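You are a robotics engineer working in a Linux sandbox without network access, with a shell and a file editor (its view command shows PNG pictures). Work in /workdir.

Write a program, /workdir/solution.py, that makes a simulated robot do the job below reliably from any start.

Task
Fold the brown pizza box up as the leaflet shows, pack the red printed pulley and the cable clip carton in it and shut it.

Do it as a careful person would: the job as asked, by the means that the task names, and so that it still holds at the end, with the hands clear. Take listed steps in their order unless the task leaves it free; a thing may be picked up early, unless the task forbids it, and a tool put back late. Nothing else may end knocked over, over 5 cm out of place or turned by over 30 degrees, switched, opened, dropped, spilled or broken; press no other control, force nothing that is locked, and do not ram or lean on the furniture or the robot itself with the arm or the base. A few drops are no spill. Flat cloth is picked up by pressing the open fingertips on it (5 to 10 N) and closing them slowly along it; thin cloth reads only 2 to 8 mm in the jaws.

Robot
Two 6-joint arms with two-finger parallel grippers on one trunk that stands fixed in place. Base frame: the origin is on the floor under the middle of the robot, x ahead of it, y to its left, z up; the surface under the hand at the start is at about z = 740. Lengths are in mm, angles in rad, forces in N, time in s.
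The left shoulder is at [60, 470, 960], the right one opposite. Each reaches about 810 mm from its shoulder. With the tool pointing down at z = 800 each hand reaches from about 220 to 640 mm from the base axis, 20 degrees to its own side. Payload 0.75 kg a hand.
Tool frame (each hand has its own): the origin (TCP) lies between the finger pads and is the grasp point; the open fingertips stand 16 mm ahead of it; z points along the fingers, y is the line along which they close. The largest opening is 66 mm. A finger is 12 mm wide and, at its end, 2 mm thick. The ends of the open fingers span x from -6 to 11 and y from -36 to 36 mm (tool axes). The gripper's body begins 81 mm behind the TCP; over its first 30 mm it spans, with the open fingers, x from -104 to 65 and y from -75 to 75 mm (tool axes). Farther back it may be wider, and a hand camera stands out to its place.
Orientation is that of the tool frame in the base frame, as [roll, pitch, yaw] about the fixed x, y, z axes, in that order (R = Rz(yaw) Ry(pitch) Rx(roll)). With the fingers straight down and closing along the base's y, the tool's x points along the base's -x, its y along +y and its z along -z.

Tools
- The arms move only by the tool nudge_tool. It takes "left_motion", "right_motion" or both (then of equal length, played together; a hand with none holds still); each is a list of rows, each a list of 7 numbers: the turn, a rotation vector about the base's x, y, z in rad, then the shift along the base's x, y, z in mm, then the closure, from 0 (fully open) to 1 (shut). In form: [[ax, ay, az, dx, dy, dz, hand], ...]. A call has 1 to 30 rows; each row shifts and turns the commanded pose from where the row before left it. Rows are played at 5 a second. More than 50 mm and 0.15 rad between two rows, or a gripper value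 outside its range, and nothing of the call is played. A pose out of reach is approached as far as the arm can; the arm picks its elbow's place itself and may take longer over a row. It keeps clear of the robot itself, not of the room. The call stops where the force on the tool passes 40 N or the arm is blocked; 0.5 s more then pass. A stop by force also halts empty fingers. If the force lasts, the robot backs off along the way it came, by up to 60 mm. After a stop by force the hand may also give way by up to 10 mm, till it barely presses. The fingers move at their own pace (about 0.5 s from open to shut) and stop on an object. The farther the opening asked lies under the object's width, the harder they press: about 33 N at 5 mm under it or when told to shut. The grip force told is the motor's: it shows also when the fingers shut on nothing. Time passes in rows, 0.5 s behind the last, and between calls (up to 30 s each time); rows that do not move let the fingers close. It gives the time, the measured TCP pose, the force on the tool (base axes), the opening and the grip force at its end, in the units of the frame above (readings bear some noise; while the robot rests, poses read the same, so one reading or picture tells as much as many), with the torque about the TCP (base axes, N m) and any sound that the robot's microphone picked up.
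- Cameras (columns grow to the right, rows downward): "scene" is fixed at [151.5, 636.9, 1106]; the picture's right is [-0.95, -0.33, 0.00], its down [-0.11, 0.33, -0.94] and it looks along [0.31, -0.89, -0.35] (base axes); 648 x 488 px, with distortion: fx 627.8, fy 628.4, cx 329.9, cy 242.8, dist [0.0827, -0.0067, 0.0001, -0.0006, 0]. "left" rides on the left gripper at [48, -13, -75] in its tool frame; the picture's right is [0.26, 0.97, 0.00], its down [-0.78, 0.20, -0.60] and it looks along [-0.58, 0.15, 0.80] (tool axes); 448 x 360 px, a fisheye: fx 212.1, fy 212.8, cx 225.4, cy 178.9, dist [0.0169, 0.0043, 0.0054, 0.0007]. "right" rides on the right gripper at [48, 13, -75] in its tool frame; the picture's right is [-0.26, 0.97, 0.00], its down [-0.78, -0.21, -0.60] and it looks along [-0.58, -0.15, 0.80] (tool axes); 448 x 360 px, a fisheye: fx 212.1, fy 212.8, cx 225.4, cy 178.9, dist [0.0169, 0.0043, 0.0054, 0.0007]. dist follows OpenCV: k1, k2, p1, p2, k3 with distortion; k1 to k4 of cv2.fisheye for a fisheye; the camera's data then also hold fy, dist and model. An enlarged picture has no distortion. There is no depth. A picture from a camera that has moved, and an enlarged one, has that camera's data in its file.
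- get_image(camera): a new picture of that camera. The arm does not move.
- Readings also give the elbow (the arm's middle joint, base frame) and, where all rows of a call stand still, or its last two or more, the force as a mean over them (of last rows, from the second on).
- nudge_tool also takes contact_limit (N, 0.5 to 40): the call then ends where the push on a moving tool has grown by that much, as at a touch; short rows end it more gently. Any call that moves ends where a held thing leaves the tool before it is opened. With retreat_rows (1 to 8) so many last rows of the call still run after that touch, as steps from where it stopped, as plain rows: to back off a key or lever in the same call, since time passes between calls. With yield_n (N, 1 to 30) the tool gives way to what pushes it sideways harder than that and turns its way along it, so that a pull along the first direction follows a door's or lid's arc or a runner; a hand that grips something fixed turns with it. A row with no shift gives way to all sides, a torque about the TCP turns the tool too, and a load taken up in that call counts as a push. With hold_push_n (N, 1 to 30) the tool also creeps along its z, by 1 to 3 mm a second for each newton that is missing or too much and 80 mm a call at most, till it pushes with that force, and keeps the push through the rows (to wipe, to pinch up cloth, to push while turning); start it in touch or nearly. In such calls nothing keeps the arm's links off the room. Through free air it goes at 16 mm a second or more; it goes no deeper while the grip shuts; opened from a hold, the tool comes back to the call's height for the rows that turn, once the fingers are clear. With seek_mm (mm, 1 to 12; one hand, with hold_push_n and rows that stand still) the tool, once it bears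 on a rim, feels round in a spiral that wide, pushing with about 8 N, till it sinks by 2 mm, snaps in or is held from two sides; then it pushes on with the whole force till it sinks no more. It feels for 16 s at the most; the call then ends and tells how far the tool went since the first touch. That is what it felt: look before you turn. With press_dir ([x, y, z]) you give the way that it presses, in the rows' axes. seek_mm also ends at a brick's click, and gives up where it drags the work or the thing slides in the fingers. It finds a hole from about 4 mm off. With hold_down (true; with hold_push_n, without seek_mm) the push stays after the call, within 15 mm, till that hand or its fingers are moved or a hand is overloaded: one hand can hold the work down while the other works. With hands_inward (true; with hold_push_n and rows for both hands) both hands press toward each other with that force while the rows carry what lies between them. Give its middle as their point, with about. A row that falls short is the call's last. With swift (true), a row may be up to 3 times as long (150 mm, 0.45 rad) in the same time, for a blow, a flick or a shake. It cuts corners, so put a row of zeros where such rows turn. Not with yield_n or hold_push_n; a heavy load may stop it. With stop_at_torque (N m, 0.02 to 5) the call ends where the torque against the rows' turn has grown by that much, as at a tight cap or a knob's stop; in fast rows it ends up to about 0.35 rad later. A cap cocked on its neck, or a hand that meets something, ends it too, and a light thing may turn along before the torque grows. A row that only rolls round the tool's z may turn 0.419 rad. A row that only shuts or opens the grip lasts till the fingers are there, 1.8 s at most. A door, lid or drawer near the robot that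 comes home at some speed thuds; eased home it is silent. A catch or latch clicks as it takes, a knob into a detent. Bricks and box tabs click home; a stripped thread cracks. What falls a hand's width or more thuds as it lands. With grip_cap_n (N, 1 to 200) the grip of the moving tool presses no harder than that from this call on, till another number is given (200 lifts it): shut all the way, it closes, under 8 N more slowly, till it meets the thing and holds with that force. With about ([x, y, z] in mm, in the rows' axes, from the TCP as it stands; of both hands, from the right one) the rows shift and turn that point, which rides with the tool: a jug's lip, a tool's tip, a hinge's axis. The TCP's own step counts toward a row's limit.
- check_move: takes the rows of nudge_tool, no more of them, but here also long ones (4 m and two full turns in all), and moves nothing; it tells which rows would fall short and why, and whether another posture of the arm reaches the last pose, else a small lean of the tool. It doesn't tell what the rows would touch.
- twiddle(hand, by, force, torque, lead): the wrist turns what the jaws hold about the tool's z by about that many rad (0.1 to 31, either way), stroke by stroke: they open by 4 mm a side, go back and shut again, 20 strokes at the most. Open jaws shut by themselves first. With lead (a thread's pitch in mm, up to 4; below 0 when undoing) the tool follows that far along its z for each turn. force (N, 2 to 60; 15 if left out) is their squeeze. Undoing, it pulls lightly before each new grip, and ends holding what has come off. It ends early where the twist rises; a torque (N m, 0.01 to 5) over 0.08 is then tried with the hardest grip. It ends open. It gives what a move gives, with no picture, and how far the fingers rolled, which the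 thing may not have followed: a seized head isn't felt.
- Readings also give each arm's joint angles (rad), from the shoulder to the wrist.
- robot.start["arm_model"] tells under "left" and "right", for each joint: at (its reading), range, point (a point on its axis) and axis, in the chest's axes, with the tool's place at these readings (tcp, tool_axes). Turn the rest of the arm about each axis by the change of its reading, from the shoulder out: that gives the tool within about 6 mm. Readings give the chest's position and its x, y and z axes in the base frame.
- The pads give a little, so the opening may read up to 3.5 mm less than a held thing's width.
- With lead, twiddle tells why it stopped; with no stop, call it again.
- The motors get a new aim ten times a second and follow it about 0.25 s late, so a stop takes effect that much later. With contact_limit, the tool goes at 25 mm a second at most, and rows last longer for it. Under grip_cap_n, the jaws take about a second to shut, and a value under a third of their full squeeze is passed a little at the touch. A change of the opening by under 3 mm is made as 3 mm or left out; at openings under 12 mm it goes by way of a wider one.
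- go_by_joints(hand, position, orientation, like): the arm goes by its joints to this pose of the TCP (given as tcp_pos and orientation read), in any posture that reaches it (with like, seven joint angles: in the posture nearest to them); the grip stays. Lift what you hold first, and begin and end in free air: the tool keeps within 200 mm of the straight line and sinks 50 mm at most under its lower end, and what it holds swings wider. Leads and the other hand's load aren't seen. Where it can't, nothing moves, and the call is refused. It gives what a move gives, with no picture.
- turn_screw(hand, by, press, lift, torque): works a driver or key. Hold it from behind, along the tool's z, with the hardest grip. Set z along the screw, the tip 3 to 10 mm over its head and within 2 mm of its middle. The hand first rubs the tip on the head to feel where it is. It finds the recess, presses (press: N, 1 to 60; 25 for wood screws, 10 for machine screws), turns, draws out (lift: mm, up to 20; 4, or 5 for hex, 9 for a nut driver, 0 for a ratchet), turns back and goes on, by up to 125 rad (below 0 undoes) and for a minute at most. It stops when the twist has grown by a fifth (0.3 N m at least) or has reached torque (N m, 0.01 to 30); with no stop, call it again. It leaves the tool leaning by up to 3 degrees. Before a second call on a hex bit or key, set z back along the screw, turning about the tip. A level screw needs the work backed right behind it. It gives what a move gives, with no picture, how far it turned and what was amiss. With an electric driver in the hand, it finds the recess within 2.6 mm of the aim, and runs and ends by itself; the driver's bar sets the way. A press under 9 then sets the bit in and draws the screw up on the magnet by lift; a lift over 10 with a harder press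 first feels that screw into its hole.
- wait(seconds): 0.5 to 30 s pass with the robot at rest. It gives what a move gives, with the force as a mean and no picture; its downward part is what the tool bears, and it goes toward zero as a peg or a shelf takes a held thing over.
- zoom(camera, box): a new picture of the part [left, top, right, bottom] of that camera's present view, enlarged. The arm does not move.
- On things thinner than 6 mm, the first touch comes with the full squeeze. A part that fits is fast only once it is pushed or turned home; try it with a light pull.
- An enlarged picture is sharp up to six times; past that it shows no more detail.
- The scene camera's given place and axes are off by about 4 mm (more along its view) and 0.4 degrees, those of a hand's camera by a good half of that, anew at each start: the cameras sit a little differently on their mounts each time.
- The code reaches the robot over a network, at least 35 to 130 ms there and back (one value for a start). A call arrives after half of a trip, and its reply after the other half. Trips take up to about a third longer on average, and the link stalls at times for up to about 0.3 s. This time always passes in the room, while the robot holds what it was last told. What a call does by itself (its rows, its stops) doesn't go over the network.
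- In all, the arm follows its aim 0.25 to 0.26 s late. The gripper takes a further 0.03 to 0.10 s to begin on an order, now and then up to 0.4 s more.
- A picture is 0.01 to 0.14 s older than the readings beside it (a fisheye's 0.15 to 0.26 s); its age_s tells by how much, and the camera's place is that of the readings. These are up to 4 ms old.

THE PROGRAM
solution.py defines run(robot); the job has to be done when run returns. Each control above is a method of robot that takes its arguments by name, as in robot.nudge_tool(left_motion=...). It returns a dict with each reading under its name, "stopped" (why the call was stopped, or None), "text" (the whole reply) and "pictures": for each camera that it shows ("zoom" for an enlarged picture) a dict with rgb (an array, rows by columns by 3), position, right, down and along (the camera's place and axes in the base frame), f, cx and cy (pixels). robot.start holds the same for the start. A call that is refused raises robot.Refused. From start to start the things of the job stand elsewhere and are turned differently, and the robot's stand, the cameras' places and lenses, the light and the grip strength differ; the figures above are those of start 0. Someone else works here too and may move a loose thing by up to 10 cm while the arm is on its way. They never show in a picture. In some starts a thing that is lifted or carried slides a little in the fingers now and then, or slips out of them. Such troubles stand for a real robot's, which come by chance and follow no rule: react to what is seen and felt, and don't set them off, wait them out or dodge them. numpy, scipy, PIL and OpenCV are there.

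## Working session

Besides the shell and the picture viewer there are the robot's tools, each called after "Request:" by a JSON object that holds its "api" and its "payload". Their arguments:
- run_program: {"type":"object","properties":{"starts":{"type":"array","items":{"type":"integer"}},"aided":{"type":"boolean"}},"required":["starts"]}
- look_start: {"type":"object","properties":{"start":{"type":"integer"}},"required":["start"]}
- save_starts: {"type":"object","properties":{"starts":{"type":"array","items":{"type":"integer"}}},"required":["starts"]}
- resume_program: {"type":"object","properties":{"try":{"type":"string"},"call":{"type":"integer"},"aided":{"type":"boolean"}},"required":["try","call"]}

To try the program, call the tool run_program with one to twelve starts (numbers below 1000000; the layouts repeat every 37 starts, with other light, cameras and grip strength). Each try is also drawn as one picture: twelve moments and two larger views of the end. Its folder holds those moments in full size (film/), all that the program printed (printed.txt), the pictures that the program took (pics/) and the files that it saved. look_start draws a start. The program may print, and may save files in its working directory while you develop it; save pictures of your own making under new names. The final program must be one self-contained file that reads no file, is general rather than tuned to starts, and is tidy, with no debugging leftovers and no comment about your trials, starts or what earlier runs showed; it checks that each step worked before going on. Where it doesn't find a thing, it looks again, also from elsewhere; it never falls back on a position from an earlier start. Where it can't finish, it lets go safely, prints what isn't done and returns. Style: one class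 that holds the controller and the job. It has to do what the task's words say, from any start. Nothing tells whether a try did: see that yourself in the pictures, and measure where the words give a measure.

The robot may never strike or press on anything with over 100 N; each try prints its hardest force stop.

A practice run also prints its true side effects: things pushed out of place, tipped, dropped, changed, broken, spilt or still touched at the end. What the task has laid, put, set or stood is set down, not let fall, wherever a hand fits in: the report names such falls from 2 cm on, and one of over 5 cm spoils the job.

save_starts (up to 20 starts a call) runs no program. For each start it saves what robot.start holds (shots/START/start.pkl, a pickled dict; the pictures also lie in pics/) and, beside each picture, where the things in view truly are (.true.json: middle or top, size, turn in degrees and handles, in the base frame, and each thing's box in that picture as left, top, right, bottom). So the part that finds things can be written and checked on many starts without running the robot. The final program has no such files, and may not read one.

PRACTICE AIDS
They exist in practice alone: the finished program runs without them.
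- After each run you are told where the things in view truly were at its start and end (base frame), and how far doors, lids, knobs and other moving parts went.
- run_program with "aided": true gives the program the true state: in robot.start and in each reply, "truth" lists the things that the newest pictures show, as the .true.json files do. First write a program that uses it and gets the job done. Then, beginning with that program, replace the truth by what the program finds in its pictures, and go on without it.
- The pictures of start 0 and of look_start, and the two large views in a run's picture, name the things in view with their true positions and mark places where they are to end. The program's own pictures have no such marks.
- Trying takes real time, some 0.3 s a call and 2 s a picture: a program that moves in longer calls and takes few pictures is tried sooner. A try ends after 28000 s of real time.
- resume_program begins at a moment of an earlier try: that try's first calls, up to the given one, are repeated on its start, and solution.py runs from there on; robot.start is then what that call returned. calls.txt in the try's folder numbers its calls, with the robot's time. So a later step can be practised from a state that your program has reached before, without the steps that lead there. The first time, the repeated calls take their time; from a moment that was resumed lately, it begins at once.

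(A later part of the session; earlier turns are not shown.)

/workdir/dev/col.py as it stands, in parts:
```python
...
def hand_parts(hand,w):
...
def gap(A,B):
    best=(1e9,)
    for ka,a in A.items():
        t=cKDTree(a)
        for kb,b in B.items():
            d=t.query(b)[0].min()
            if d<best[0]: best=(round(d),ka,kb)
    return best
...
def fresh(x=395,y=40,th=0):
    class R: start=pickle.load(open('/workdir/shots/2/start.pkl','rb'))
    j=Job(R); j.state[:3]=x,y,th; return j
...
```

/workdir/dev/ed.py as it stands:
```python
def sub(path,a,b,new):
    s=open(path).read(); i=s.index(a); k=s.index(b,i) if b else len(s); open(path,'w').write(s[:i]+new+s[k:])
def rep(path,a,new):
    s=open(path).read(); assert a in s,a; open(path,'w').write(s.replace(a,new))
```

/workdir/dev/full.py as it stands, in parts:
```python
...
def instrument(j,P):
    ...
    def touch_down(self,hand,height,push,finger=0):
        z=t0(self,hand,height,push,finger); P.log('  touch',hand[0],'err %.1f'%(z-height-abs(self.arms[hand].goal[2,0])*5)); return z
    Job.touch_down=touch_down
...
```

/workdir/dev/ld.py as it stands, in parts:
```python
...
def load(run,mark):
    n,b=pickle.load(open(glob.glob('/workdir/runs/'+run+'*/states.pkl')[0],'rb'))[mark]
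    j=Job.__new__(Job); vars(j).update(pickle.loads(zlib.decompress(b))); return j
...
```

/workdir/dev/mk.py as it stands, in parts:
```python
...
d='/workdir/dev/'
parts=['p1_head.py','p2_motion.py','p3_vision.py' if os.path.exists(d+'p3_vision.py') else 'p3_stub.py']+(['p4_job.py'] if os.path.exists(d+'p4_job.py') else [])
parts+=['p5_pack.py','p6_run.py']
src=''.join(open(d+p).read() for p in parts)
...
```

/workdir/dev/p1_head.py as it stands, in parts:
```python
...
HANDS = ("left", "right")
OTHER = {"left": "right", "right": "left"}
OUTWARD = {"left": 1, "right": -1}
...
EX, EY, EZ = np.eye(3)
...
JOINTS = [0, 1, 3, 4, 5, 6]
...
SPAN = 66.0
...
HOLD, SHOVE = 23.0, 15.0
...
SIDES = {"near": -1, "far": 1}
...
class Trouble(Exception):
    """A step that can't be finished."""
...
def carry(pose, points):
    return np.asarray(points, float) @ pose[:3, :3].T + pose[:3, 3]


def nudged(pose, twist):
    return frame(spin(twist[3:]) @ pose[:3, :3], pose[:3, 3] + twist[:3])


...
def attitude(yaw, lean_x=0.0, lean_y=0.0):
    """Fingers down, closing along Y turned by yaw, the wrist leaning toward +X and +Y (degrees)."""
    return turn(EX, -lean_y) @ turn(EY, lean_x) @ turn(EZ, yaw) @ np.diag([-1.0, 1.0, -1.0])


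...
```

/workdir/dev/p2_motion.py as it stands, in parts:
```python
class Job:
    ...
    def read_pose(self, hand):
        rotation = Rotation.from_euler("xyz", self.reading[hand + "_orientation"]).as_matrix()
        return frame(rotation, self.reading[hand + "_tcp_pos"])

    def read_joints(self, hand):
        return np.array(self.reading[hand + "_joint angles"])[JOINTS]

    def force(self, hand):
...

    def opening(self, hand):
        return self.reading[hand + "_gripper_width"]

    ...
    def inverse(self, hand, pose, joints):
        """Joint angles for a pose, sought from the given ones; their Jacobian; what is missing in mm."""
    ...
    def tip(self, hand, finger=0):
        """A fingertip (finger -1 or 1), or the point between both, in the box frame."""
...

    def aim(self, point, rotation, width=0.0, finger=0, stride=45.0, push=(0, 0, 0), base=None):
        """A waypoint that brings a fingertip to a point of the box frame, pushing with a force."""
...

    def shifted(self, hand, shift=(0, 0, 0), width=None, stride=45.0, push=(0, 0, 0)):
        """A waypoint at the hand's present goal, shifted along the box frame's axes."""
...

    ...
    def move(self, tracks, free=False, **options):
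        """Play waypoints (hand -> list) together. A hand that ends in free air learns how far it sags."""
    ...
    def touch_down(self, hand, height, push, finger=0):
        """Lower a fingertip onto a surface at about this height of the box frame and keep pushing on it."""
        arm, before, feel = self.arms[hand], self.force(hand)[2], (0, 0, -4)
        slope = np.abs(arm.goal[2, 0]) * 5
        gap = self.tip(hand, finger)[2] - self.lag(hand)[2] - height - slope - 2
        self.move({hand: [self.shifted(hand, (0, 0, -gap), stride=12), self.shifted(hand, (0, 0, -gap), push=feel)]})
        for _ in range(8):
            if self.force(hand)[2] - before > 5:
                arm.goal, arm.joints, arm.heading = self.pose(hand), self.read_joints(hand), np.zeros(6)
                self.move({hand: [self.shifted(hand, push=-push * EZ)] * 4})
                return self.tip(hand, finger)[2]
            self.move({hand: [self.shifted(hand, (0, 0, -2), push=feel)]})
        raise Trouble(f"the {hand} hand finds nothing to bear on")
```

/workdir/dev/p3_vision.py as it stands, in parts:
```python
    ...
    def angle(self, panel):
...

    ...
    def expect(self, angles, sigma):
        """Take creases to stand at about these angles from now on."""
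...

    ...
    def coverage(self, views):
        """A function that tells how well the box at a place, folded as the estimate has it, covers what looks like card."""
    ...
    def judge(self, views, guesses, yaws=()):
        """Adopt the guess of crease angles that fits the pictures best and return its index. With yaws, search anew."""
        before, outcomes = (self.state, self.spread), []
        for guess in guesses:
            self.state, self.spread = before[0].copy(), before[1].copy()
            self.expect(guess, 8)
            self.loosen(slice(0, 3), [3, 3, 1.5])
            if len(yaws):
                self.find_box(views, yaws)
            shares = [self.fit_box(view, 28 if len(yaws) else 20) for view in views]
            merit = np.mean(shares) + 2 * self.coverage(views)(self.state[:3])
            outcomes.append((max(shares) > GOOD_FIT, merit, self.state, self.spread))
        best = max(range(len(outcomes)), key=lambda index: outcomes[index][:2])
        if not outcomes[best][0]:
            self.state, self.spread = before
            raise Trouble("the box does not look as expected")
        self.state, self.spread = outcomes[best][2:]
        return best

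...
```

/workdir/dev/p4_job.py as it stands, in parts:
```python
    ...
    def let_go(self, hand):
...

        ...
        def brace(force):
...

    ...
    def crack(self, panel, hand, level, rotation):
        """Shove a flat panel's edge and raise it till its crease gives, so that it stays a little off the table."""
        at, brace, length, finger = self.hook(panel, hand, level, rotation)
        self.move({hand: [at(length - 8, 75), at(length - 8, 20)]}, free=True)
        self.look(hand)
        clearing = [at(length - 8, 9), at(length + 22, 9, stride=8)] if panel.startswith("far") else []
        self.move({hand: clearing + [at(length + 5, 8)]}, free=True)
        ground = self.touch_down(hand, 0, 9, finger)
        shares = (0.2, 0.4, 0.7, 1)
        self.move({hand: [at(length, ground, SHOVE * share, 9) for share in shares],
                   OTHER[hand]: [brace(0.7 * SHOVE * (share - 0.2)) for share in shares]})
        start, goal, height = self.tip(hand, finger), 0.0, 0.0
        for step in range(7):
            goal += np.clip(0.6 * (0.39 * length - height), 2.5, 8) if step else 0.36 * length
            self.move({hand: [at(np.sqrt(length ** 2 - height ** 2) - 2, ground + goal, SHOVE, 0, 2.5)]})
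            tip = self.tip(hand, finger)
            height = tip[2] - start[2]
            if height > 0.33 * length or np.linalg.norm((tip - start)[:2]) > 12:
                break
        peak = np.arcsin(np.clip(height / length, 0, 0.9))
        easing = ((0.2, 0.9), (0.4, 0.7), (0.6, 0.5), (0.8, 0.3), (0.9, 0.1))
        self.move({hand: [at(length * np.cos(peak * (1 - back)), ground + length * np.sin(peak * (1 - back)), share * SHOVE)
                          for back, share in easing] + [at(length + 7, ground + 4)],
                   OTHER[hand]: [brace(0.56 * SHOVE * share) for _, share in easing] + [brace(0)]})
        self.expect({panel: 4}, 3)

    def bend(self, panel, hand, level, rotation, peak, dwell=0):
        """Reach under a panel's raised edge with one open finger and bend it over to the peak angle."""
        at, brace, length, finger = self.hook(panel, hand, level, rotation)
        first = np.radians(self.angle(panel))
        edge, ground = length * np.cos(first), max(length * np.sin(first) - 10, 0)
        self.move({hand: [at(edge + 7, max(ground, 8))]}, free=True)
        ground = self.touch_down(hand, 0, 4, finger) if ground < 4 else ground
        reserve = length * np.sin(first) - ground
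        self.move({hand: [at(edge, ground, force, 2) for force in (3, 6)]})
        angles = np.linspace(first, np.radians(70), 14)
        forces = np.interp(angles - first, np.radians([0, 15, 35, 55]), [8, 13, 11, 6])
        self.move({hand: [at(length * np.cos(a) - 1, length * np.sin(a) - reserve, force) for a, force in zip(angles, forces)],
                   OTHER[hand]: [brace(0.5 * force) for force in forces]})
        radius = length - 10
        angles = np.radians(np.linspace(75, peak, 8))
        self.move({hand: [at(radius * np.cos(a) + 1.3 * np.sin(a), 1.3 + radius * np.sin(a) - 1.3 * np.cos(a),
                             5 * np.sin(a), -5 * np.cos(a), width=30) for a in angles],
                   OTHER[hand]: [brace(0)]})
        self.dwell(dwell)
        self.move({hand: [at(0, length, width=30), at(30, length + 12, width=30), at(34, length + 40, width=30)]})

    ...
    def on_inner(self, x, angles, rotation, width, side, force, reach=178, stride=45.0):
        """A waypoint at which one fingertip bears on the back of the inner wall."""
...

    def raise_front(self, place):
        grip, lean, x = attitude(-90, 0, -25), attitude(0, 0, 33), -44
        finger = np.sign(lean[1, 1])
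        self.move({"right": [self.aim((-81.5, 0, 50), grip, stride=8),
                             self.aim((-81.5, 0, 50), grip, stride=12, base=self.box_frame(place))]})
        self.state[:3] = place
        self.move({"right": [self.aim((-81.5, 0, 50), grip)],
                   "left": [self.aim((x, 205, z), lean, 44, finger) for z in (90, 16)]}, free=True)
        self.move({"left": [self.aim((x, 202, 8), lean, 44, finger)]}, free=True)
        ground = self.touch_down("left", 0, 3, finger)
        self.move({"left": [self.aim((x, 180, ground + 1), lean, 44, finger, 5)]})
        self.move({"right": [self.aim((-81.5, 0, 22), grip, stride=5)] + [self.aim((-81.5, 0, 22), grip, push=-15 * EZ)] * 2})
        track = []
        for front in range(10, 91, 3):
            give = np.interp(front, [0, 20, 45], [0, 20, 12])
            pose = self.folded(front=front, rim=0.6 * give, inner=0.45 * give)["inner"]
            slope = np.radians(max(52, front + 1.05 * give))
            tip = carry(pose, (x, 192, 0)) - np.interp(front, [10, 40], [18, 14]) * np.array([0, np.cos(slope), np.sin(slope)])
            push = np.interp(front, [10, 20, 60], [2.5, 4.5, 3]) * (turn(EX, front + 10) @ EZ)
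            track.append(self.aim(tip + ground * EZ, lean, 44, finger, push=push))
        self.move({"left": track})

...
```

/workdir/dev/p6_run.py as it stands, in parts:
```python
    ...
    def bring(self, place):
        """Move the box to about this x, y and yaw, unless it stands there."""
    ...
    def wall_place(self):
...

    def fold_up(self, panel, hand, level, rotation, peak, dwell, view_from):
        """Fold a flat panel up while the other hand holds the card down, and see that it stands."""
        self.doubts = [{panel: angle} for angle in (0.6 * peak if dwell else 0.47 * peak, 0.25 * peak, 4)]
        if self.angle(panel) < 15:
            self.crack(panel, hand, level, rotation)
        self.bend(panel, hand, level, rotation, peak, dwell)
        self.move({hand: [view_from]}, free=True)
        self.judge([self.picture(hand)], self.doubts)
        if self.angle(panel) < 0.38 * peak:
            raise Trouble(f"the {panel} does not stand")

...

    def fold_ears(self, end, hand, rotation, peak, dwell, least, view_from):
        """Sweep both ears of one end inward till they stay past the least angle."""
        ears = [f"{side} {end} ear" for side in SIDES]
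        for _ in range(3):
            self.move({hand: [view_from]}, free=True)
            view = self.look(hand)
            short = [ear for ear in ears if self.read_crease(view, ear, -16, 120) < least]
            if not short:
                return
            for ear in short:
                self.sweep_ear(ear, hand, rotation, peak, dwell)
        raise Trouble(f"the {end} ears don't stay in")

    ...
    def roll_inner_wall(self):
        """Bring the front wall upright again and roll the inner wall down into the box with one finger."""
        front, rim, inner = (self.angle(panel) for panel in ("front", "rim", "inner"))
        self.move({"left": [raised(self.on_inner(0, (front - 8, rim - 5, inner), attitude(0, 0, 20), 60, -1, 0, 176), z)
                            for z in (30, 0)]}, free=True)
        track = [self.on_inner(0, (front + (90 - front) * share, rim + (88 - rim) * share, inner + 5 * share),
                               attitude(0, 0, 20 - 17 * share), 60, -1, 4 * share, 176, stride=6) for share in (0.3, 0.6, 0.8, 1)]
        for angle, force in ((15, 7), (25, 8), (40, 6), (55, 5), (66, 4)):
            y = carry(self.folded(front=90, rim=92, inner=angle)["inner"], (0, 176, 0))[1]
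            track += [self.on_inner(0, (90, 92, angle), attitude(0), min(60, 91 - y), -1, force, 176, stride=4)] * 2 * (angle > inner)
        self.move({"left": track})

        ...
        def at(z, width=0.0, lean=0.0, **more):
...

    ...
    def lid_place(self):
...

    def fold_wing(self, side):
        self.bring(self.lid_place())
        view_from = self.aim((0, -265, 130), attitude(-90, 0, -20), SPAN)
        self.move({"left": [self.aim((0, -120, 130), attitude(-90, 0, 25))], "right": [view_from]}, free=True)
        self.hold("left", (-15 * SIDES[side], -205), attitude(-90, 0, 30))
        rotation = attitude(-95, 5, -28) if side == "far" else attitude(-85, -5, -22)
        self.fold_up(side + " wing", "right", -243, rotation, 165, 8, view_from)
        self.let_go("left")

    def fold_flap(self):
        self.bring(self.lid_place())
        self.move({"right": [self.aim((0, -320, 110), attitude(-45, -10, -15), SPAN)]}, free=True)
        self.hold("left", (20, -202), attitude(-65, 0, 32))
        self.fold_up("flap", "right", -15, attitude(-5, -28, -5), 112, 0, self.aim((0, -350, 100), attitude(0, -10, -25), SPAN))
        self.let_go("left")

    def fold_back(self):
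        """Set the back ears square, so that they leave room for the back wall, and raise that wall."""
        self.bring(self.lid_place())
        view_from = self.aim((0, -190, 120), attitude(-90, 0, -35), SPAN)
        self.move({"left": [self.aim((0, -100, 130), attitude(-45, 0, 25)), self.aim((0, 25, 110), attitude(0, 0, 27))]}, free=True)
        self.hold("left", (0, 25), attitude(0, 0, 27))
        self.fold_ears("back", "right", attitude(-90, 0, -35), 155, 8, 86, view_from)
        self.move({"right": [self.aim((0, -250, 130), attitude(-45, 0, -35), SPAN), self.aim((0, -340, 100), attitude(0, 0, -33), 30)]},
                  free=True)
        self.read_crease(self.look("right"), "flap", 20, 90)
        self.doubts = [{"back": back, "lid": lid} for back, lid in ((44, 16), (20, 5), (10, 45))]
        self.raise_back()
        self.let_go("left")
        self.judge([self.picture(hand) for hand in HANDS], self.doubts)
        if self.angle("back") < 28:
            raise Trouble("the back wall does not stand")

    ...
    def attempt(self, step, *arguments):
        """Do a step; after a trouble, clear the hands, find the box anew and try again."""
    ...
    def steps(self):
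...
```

```bash
cd /workdir; ./cl 059_start9 41 52 190; echo; ./cl 059_start1 72 78 190; echo;  ./cl 059_start5 43 53 190; echo; ./cl 059_start6 123 137 190
```

```text
#41 68s R[18 44 14] lag[34 -1 -69] F[-2 -4 2] w0
#42 69s R[17 45 8] lag[2 -1 -6] F[-2 -4 7] w0
#43 70s R[18 45 8] lag[2 -1 -0] F[-4 -7 10] w0
#44 71s R[18 46 7] lag[1 1 -0] F[-5 -9 22] w0 box[388 42 741] -3
 touch r err 1.6
#45 73s R[19 46 7] lag[1 1 -0] F[-1 -2 30] w0
#46 74s R[18 46 7] lag[1 1 -0] F[1 2 22] w0
#47 76s L[-92 51 30] lag[-93 -22 -100] F[1 -2 2] w66
#48 pic left
 fit l 0.96 [395 48 -3] fS=82
#49 77s L[-103 50 12] lag[-12 0 -11] F[0 0 2] w66
#50 78s L[-104 51 8] lag[-1 1 -3] F[-3 4 17] w66
#51 79s L[-104 50 8] lag[0 0 0] F[-4 5 4] w66 box[387 42 741] -3
 touch l err 3.7
#52 81s L[-100 51 8] lag[4 0 -0] F[-1 1 1] w66 R[16 47 8] lag[0 1 0] F[-1 -2 2] w0 !! stopped in row 4 (left hand): 40 N 
!! TROUBLE fold_wall near: stopped in row 4 (left hand): the force on the tool passed its limit at 40 N (the readings are from after the stop); the commanded pose is now the measured one

#72 126s R[19 46 9] lag[0 0 -0] F[0 1 19] w0
#73 127s L[-92 49 30] lag[-92 -23 -100] F[0 -2 2] w66
#74 pic left
 fit l 0.93 [387 56 -0] fS=68
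#75 128s L[-103 50 12] lag[-13 1 -11] F[0 0 1] w66
#76 130s L[-104 52 6] lag[-1 3 -5] F[-2 6 12] w66
#77 131s L[-104 52 6] lag[0 0 -0] F[4 -6 2] w66
 touch l err 1.7
#78 133s L[-101 53 6] lag[4 1 -1] F[0 2 7] w66 R[18 47 10] lag[0 0 -0] F[-1 -2 4] w0 !! stopped in row 4 (left hand): 40 N 
!! TROUBLE fold_wall near: stopped in row 4 (left hand): the force on the tool passed its limit at 40 N (the readings are from after the stop); the commanded pose is now the measured one

#43 69s R[19 38 8] lag[0 0 -0] F[2 1 31] w0
#44 71s R[19 38 8] lag[0 0 -0] F[-1 -1 25] w0
#45 72s L[-92 44 29] lag[-101 -29 -102] F[0 -1 2] w66
#46 pic left
 fit l 0.95 [389 61 -6] fS=81
#47 73s L[-103 44 13] lag[-11 1 -10] F[0 0 2] w66
#48 74s L[-103 44 8] lag[0 2 -3] F[-4 7 18] w66
#49 76s L[-103 44 8] lag[0 0 -0] F[2 -2 1] w66
 touch l err 3.8
#50 77s L[-102 45 7] lag[2 1 -1] F[-13 3 6] w66 R[16 39 8] lag[0 0 -1] F[8 0 24] w0
#51 79s L[-96 46 20] lag[2 3 11] F[-17 1 -5] w66 box[390 63 741] -5 nS=15
#52 80s L[-95 46 24] lag[1 3 -2] F[-17 2 -4] w66 nS=21
#53 81s L[-95 44 23] lag[-1 2 -7] F[-2 -1 -2] w66 R[18 39 9] lag[2 0 0] F[0 1 -0] w0 box[391 63 741] -5 nS=4 FW=0 !! stopped in row 3 (right hand): 40 N 
!! TROUBLE fold_wall near: stopped in row 3 (right hand): the force on the tool passed its limit at 40 N (the readings are from after the stop); the commanded pose is now the measured one

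#123 196s L[2 149 134] lag[10 35 7] F[5 -2 -1] w66
#124 198s R[-74 -58 50] lag[10 -56 28] F[3 6 -3] w2 box[387 -4 758] -4 t8 nS=82
#125 200s L[-43 186 31] lag[-40 -19 -100] F[1 -1 2] w44 R[-78 -1 50] lag[3 -1 -0] F[2 5 -4] w2 box[387 -4 759] -4 t8
#126 200s L[-42 183 22] lag[2 -3 -6] F[-1 1 3] w44 t8
#127 201s L[-43 183 13] lag[1 -1 -7] F[1 0 2] w44 t8 FW=-3
#128 202s L[-43 183 13] lag[1 -1 -1] F[1 0 6] w44 t8
#129 203s L[-42 183 13] lag[2 -1 1] F[-6 5 17] w43 t8
#130 204s L[-42 183 13] lag[0 0 0] F[4 -3 -0] w43 t8
 touch l err 1.0
#131 206s L[-38 177 13] lag[4 -5 1] F[-11 17 19] w44 box[387 -5 759] -4 t8
#132 208s R[-79 -3 21] lag[3 -2 -29] F[-4 -5 19] w2 box[387 -5 741] -4 nS=89
#133 214s L[-53 60 102] lag[-8 -101 88] F[-3 2 1] w44
#134 218s L[-49 38 48] lag[-5 -27 -58] F[-3 3 2] w24
#135 221s L[-48 37 48] lag[-4 3 -9] F[-2 3 2] w24 R[-78 -2 21] lag[3 -2 -1] F[-2 -3 21] w2
#136 223s L[-3 181 102] lag[42 143 47] F[-5 3 -0] w60
#137 pic left
 fit l 0.55 [389 -3 -3] FW=50 WT=48 IW=2 nFE=83 fFE=83
 fit l 0.52 [389 -3 -3] WT=5
 fit l 0.96 [394 -6 -3] WT=-2
 judged 2 cover 0.80
!! TROUBLE fold_front : the front wall does not stand
```

```bash
cd /workdir/dev; python3 - <<'E'
from ed import *
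rep('p6_run.py','''            track += [self.on_inner(0, (90, 92, angle), attitude(0), min(60, 91 - y), -1, force, 176, stride=4)] * 2 * (angle > inner)
''','''            if angle > inner:
                track += [self.on_inner(0, (90, 92, angle), attitude(0), min(60, 91 - y), -1, force, 176, stride=4)] * 2
''')
rep('p2_motion.py','slope = np.abs(arm.goal[2, 0]) * 5','slope = np.abs(arm.goal[2, 0]) * 8.5')
rep('p2_motion.py','- height - slope - 2\n','- height - slope - 1\n')
rep('full.py','goal[2,0])*5','goal[2,0])*8.5')
sub('p4_job.py','        shares = (0.2, 0.4, 0.7, 1)','        start, goal, height','''        self.move({hand: [at(length, ground, SHOVE * share, 6) for share in (0.2, 0.4)]})
        down = np.clip(15 - self.force(hand)[2], 0, 10)
        self.move({hand: [at(length, ground, SHOVE * share, down) for share in (0.7, 1)],
                   OTHER[hand]: [brace(SHOVE * share) for share in (0.35, 0.56)]})
''')
rep('p4_job.py','easing = ((0.2, 0.9), (0.4, 0.7), (0.6, 0.5), (0.8, 0.3), (0.9, 0.1))','easing = ((0.3, 1), (0.5, 0.9), (0.7, 0.7), (0.85, 0.5), (0.9, 0.3), (0.9, 0.1))')
rep('p4_job.py','self.aim((x, 180, ground + 1), lean, 44, finger, 5)]','self.aim((x, y, ground + 3.5), lean, 44, finger, 5) for y in (200, 178)]')
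rep('p4_job.py','for z in (90, 16)]}, free=True)\n        self.move({"left": [self.aim((x, 202, 8)','for z in (90, 18)]}, free=True)\n        self.move({"left": [self.aim((x, 202, 11)')
rep('p4_job.py','[at(length - 8, 9), at(length + 22, 9, stride=8)]','[at(length - 8, 11), at(length + 22, 10, stride=8)]')
rep('p4_job.py','clearing + [at(length + 5, 8)]','clearing + [at(length + 5, 10)]')
rep('p4_job.py','at(edge + 7, max(ground, 8))]','at(edge + 7, max(ground, 10))]')
rep('p4_job.py','''        self.move({hand: [at(edge + 7, max(ground, 10))]}''','''        above = [at(edge + 10, 75)] if self.tip(hand)[2] > 50 else []
        self.move({hand: above + [at(edge + 7, max(ground, 10))]}''')
sub('p6_run.py','    def fold_up(','    def fold_ears(','''    def fold_up(self, panel, hand, level, rotation, peak, dwell, holder, view_from):
        """Fold a flat panel up while the other hand holds the card down, and see that it stands."""
        if self.angle(panel) > 0.42 * peak:
            return
        self.doubts = [{panel: angle} for angle in (0.6 * peak if dwell else 0.47 * peak, 0.25 * peak, 4)]
        self.hold(OTHER[hand], *holder)
        if self.angle(panel) < 15:
            self.crack(panel, hand, level, rotation)
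        self.bend(panel, hand, level, rotation, peak, dwell)
        self.move({hand: [view_from]}, free=True)
        self.judge([self.picture(hand)], self.doubts)
        if self.angle(panel) < 0.38 * peak:
            raise Trouble(f"the {panel} does not stand")
        self.let_go(OTHER[hand])

    def fold_wall(self, side):
        self.bring(self.wall_place())
        rotation, peak = (attitude(-85, 5, 30), 140) if side == "far" else (attitude(-95, -5, 15), 135)
        level, sign = np.clip(107 - self.state[1], 0, 52), SIDES[side]
        self.fold_up(side + " wall", "left", level, rotation, peak, 12, ((-15 * sign, level - 6), attitude(-90, 0, -37)),
                     self.aim((95 * sign, level + 25, 130), attitude(-90, 0, 15), SPAN))

''')
sub('p6_run.py','''        self.hold("left", (-15 * SIDES[side], -205)''','    def fold_back(self)','''        rotation = attitude(-95, 5, -28) if side == "far" else attitude(-85, -5, -22)
        self.fold_up(side + " wing", "right", -243, rotation, 165, 8, ((-15 * SIDES[side], -205), attitude(-90, 0, 30)), view_from)

    def fold_flap(self):
        self.bring(self.lid_place())
        self.move({"right": [self.aim((0, -320, 110), attitude(-45, -10, -15), SPAN)]}, free=True)
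        self.fold_up("flap", "right", -15, attitude(-5, -28, -5), 112, 0, ((20, -202), attitude(-65, 0, 32)),
                     self.aim((0, -350, 100), attitude(0, -10, -25), SPAN))

''')
rep('p3_vision.py','''            merit = np.mean(shares) + 2 * self.coverage(views)(self.state[:3])
''','''            strayed = max((abs(self.angle(panel) - angle) for panel, angle in guess.items()), default=0)
            merit = np.mean(shares) + 2 * self.coverage(views)(self.state[:3]) - (strayed / 50) ** 2
''')
E
cat > dry.py <<'E'
#!/usr/bin/env python3
# dry run with ideal arms and stubbed senses: exceptions, reach, joint limits, hand-to-hand gaps
import sys
from col import *
GAP='g' in sys.argv[1:]
class Mock:
    class Refused(Exception): pass
    def __init__(s): s.start=pickle.load(open('/workdir/shots/2/start.pkl','rb')); s.n=0; s.t=0; s.notes={}
    def reply(s):
        r=dict(s.j.reading); r.update(stopped=None,text='click' if s.cap==8 else ''); return r
    def wait(s,seconds): assert .5<=seconds<=30; s.n+=1; s.t+=seconds; return s.reply()
    cap=200
    def nudge_tool(s,left_motion=None,right_motion=None,grip_cap_n=None):
        s.n+=1; s.cap=grip_cap_n or s.cap; r=s.reply(); rows={'left':left_motion,'right':right_motion}; N=len(left_motion or right_motion); s.t+=.2*N+.6
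        assert 1<=N<=30
        for i in range(N):
            for h in HANDS:
                if not rows[h]: continue
                row=np.array(rows[h][i]); assert np.linalg.norm(row[:3])<=.15 and np.linalg.norm(row[3:6])<=50 and 0<=row[6]<=1,row
                s.cmd[h]=nudged(s.cmd[h],np.r_[row[3:6],row[:3]]); s.w[h]=66*(1-row[6])
                s.q[h],_,miss=s.j.inverse(h,s.cmd[h],s.q[h]); lim=s.j.arms[h].limits
                m=min((s.q[h]-lim[:,0]).min(),(lim[:,1]-s.q[h]).min())
                if miss>1 or m<.04: s.note(h+' limit',m if miss<1 else -miss,s.q[h].round(2))
                reach=np.linalg.norm(carry(s.cmd[h],(0,0,-200))-(60,470*OUTWARD[h],960))
                if reach>592: s.note(h+' reach',-round(reach),'')
            if GAP and (i%2 or i==N-1):
                P={h:{k:carry(s.cmd[h],v[::3]) for k,v in hand_parts(h,s.w[h]).items()} for h in HANDS}
                if np.linalg.norm(s.cmd['left'][:3,3]-s.cmd['right'][:3,3])<330:
                    g=gap(P['left'],P['right'])
                    if g[0]<22: s.note('gap',g[0],g[1:])
        for h in HANDS:
            r[h+'_tcp_pos']=s.cmd[h][:3,3].copy(); r[h+'_orientation']=Rotation.from_matrix(s.cmd[h][:3,:3]).as_euler('xyz')
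            q=np.zeros(7); q[JOINTS]=s.q[h]; r[h+'_joint angles']=q; r[h+'_gripper_width']=max(s.w[h],s.held[h]); r[h+'_force']=np.array([0,0,s.fz[h]])
        return r
    def note(s,k,v,x):
        import traceback
        where='/'.join(f.name for f in traceback.extract_stack() if f.filename=='<string>' and f.name not in('move','attempt'))
        k=(where,k)
        if k not in s.notes or v<s.notes[k][0]: s.notes[k]=(v,x)
class Dry(Job):
    def learn_sag(j,h): pass
    def picture(j,h): j.robot.n+=1; return SimpleNamespace(hand=h)
    def look(j,h,reach=12): return j.picture(h)
    def judge(j,views,guesses,yaws=()): j.expect(guesses[0],1); return 0
    def read_crease(j,v,p,lo,hi): return j.angle(p)
    def measure_room(j,v): return j.given
    def check_grip(j,h,w,t): j.robot.held[h]=w if 'wall' in t and h=='right' else 0; j.reading[h+'_gripper_width']=w
    def lag(j,h): return np.zeros(3)
    def touch_down(j,h,height,push,finger=0):
        j.move({h:[j.shifted(h,(0,0,height+3-j.tip(h,finger)[2]))]}); j.move({h:[j.shifted(h,push=-push*EZ)]}); return height+3
    def hold(j,h,point,rot):
        j.move({h:[j.aim((*point,z),rot) for z in(75,6)]}); j.bearing=-24*EZ; j.move({h:[j.shifted(h,push=j.bearing)]}); j.robot.held[h]=0
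    def find_item(j,v,name,floor=0.):
        if floor: return 1,np.r_[j.state[:2],0]
        return 1,j.items[name].copy()
    def draw_near(j,name,h,place):
        j.items[name]=Job.draw_near(j,name,h,place); return j.items[name]
    def bend(j,panel,*a): Job.bend(j,panel,*a)
CASES=[((387,10,13),(200,206,-472),((587,59,10),(596,-76,0))),((439,204,-7),(230,406,-272),((635,-68,69),(644,136,0))),((337,-21,-7),(200,256,-422),((531,-121,119),(670,10,0))),((424,-28,40),(230,206,-472),((660,-200,156),(646,230,0)))]
for box,room,items in CASES[:2] if GAP else CASES:
    R=Mock(); j=Dry(R); R.j=j; R.cmd={h:j.read_pose(h) for h in HANDS}; R.q={h:j.read_joints(h) for h in HANDS}; R.w={h:66 for h in HANDS}; R.held={h:0 for h in HANDS}; R.fz={h:9 for h in HANDS}
    j.state[:3]=box; j.given=SimpleNamespace(near=room[0],left=room[1],right=room[2]); j.items=dict(carton=np.array(items[0],float),pulley=np.array(items[1],float))
    for what,*step in j.steps():
        try: j.attempt(*step)
        except Trouble as t: print('FAILED',what,t); break
        if 'lock' in what: R.held['right']=0; j.reading['right_gripper_width']=30
    print(box,'calls',R.n,'time %.0f'%R.t)
    for k,v in R.notes.items(): print('   ',*k,np.round(v[0],2),v[1])
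E
chmod +x dry.py; time ./dry.py; time ./dry.py g | grep -v reach
```

```text
pack pulley: the right hand can't reach [395.  30. 866.]
pack pulley: the right hand can't reach [395.  30. 866.]
pack pulley: the right hand can't reach [395.  30. 866.]
pack pulley: the right hand can't reach [395.  30. 866.]
FAILED pack the pulley the right hand can't reach [395.  30. 866.]
(387, 10, 13) calls 327 time 520
    pack/put_in right reach -598 
    pack/put_in right limit 0.03 [1.   1.19 0.61 0.   1.37 1.  ]
    withdraw right limit 0.04 [1.   1.19 0.6  0.   1.37 1.  ]
    withdraw right reach -596 
(439, 204, -7) calls 302 time 498
pack pulley: the left hand can't reach [663.  16. 804.]
pack pulley: the left hand can't reach [663.  16. 804.]
pack pulley: the left hand can't reach [663.  16. 804.]
pack pulley: the left hand can't reach [663.  16. 804.]
FAILED pack the pulley the left hand can't reach [663.  16. 804.]
(337, -21, -7) calls 293 time 465
(424, -28, 40) calls 302 time 501
(387, 10, 13) calls 327 time 520
    fold_wall/fold_up/crack gap 10 ('finger', 'cam')
    fold_wall/fold_up/bend gap 7 ('finger', 'cam')
    fold_back_ears/fold_ears/sweep_ear gap 19 ('bracket', 'cam')
    fold_front gap 18 ('finger', 'cam')
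    fold_wing/fold_up gap 9 ('bracket', 'cam')
    fold_wing/fold_up/crack gap 2 ('bracket', 'cam')
    fold_wing/fold_up/bend gap 1 ('bracket', 'cam')
    fold_wing/fold_up/let_go gap 4 ('bracket', 'cam')
    fold_flap gap 14 ('bracket', 'cam')
    fold_flap/fold_up/crack gap 14 ('rail', 'finger')
    fold_flap/fold_up/bend gap 18 ('rail', 'finger')
    pack/put_in right limit 0.03 [1.   1.19 0.61 0.   1.37 1.  ]
    withdraw right limit 0.04 [1.   1.19 0.6  0.   1.37 1.  ]
(439, 204, -7) calls 302 time 498
    fold_wall/fold_up/crack gap 10 ('finger', 'cam')
    fold_wall/fold_up/bend gap 7 ('finger', 'cam')
    fold_back_ears/fold_ears/sweep_ear gap 21 ('bracket', 'cam')
    fold_front gap 19 ('finger', 'cam')
    fold_wing/fold_up gap 9 ('bracket', 'cam')
    fold_wing/fold_up/crack gap 2 ('bracket', 'cam')
    fold_wing/fold_up/bend gap 1 ('bracket', 'cam')
    fold_wing/fold_up/let_go gap 4 ('bracket', 'cam')
    fold_flap gap 14 ('bracket', 'cam')
    fold_flap/fold_up/crack gap 14 ('rail', 'finger')
    fold_flap/fold_up/bend gap 18 ('rail', 'finger')
real	0m9.355s
user	0m9.369s
sys	0m0.096s

real	0m17.247s
user	0m17.231s
sys	0m0.050s
```

```bash
cd /workdir; ls; ls dev; wc -l dev/p*.py
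```

```text
cl
dev
lg
lgs
lj
lk
lp
ls_
m1.png
m2.png
m3.png
pics
runs
shots
solution.py
start0
an1.py
an2.py
an3.py
base0.py
cl.py
col.py
dry.py
e1.py
e10.py
e11.py
e12.py
e13.py
e14.py
e15.py
e16.py
e17.py
e18.py
e19.py
e2.py
e20.py
e21.py
e22.py
e23.py
e24.py
e25.py
e26.py
e27.py
e28.py
e29.py
e3.py
e30.py
e4.py
e5.py
e6.py
e7.py
e8.py
e9.py
ed.py
full.py
harness.py
kin0.py
ld.py
mk.py
mont.py
old
p1_head.py
p2_motion.py
p3_vision.py
p4_job.py
p5_pack.py
p6_run.py
t1.py
t10.py
t11.py
t12.py
t13.py
t14.py
t15.py
t2.py
t3.py
t4.py
t5.py
t6.py
t7.py
t8.py
t9.py
vis0.py
  200 dev/p1_head.py
  163 dev/p2_motion.py
  315 dev/p3_vision.py
  233 dev/p4_job.py
   70 dev/p5_pack.py
  326 dev/p6_run.py
 1307 total
```

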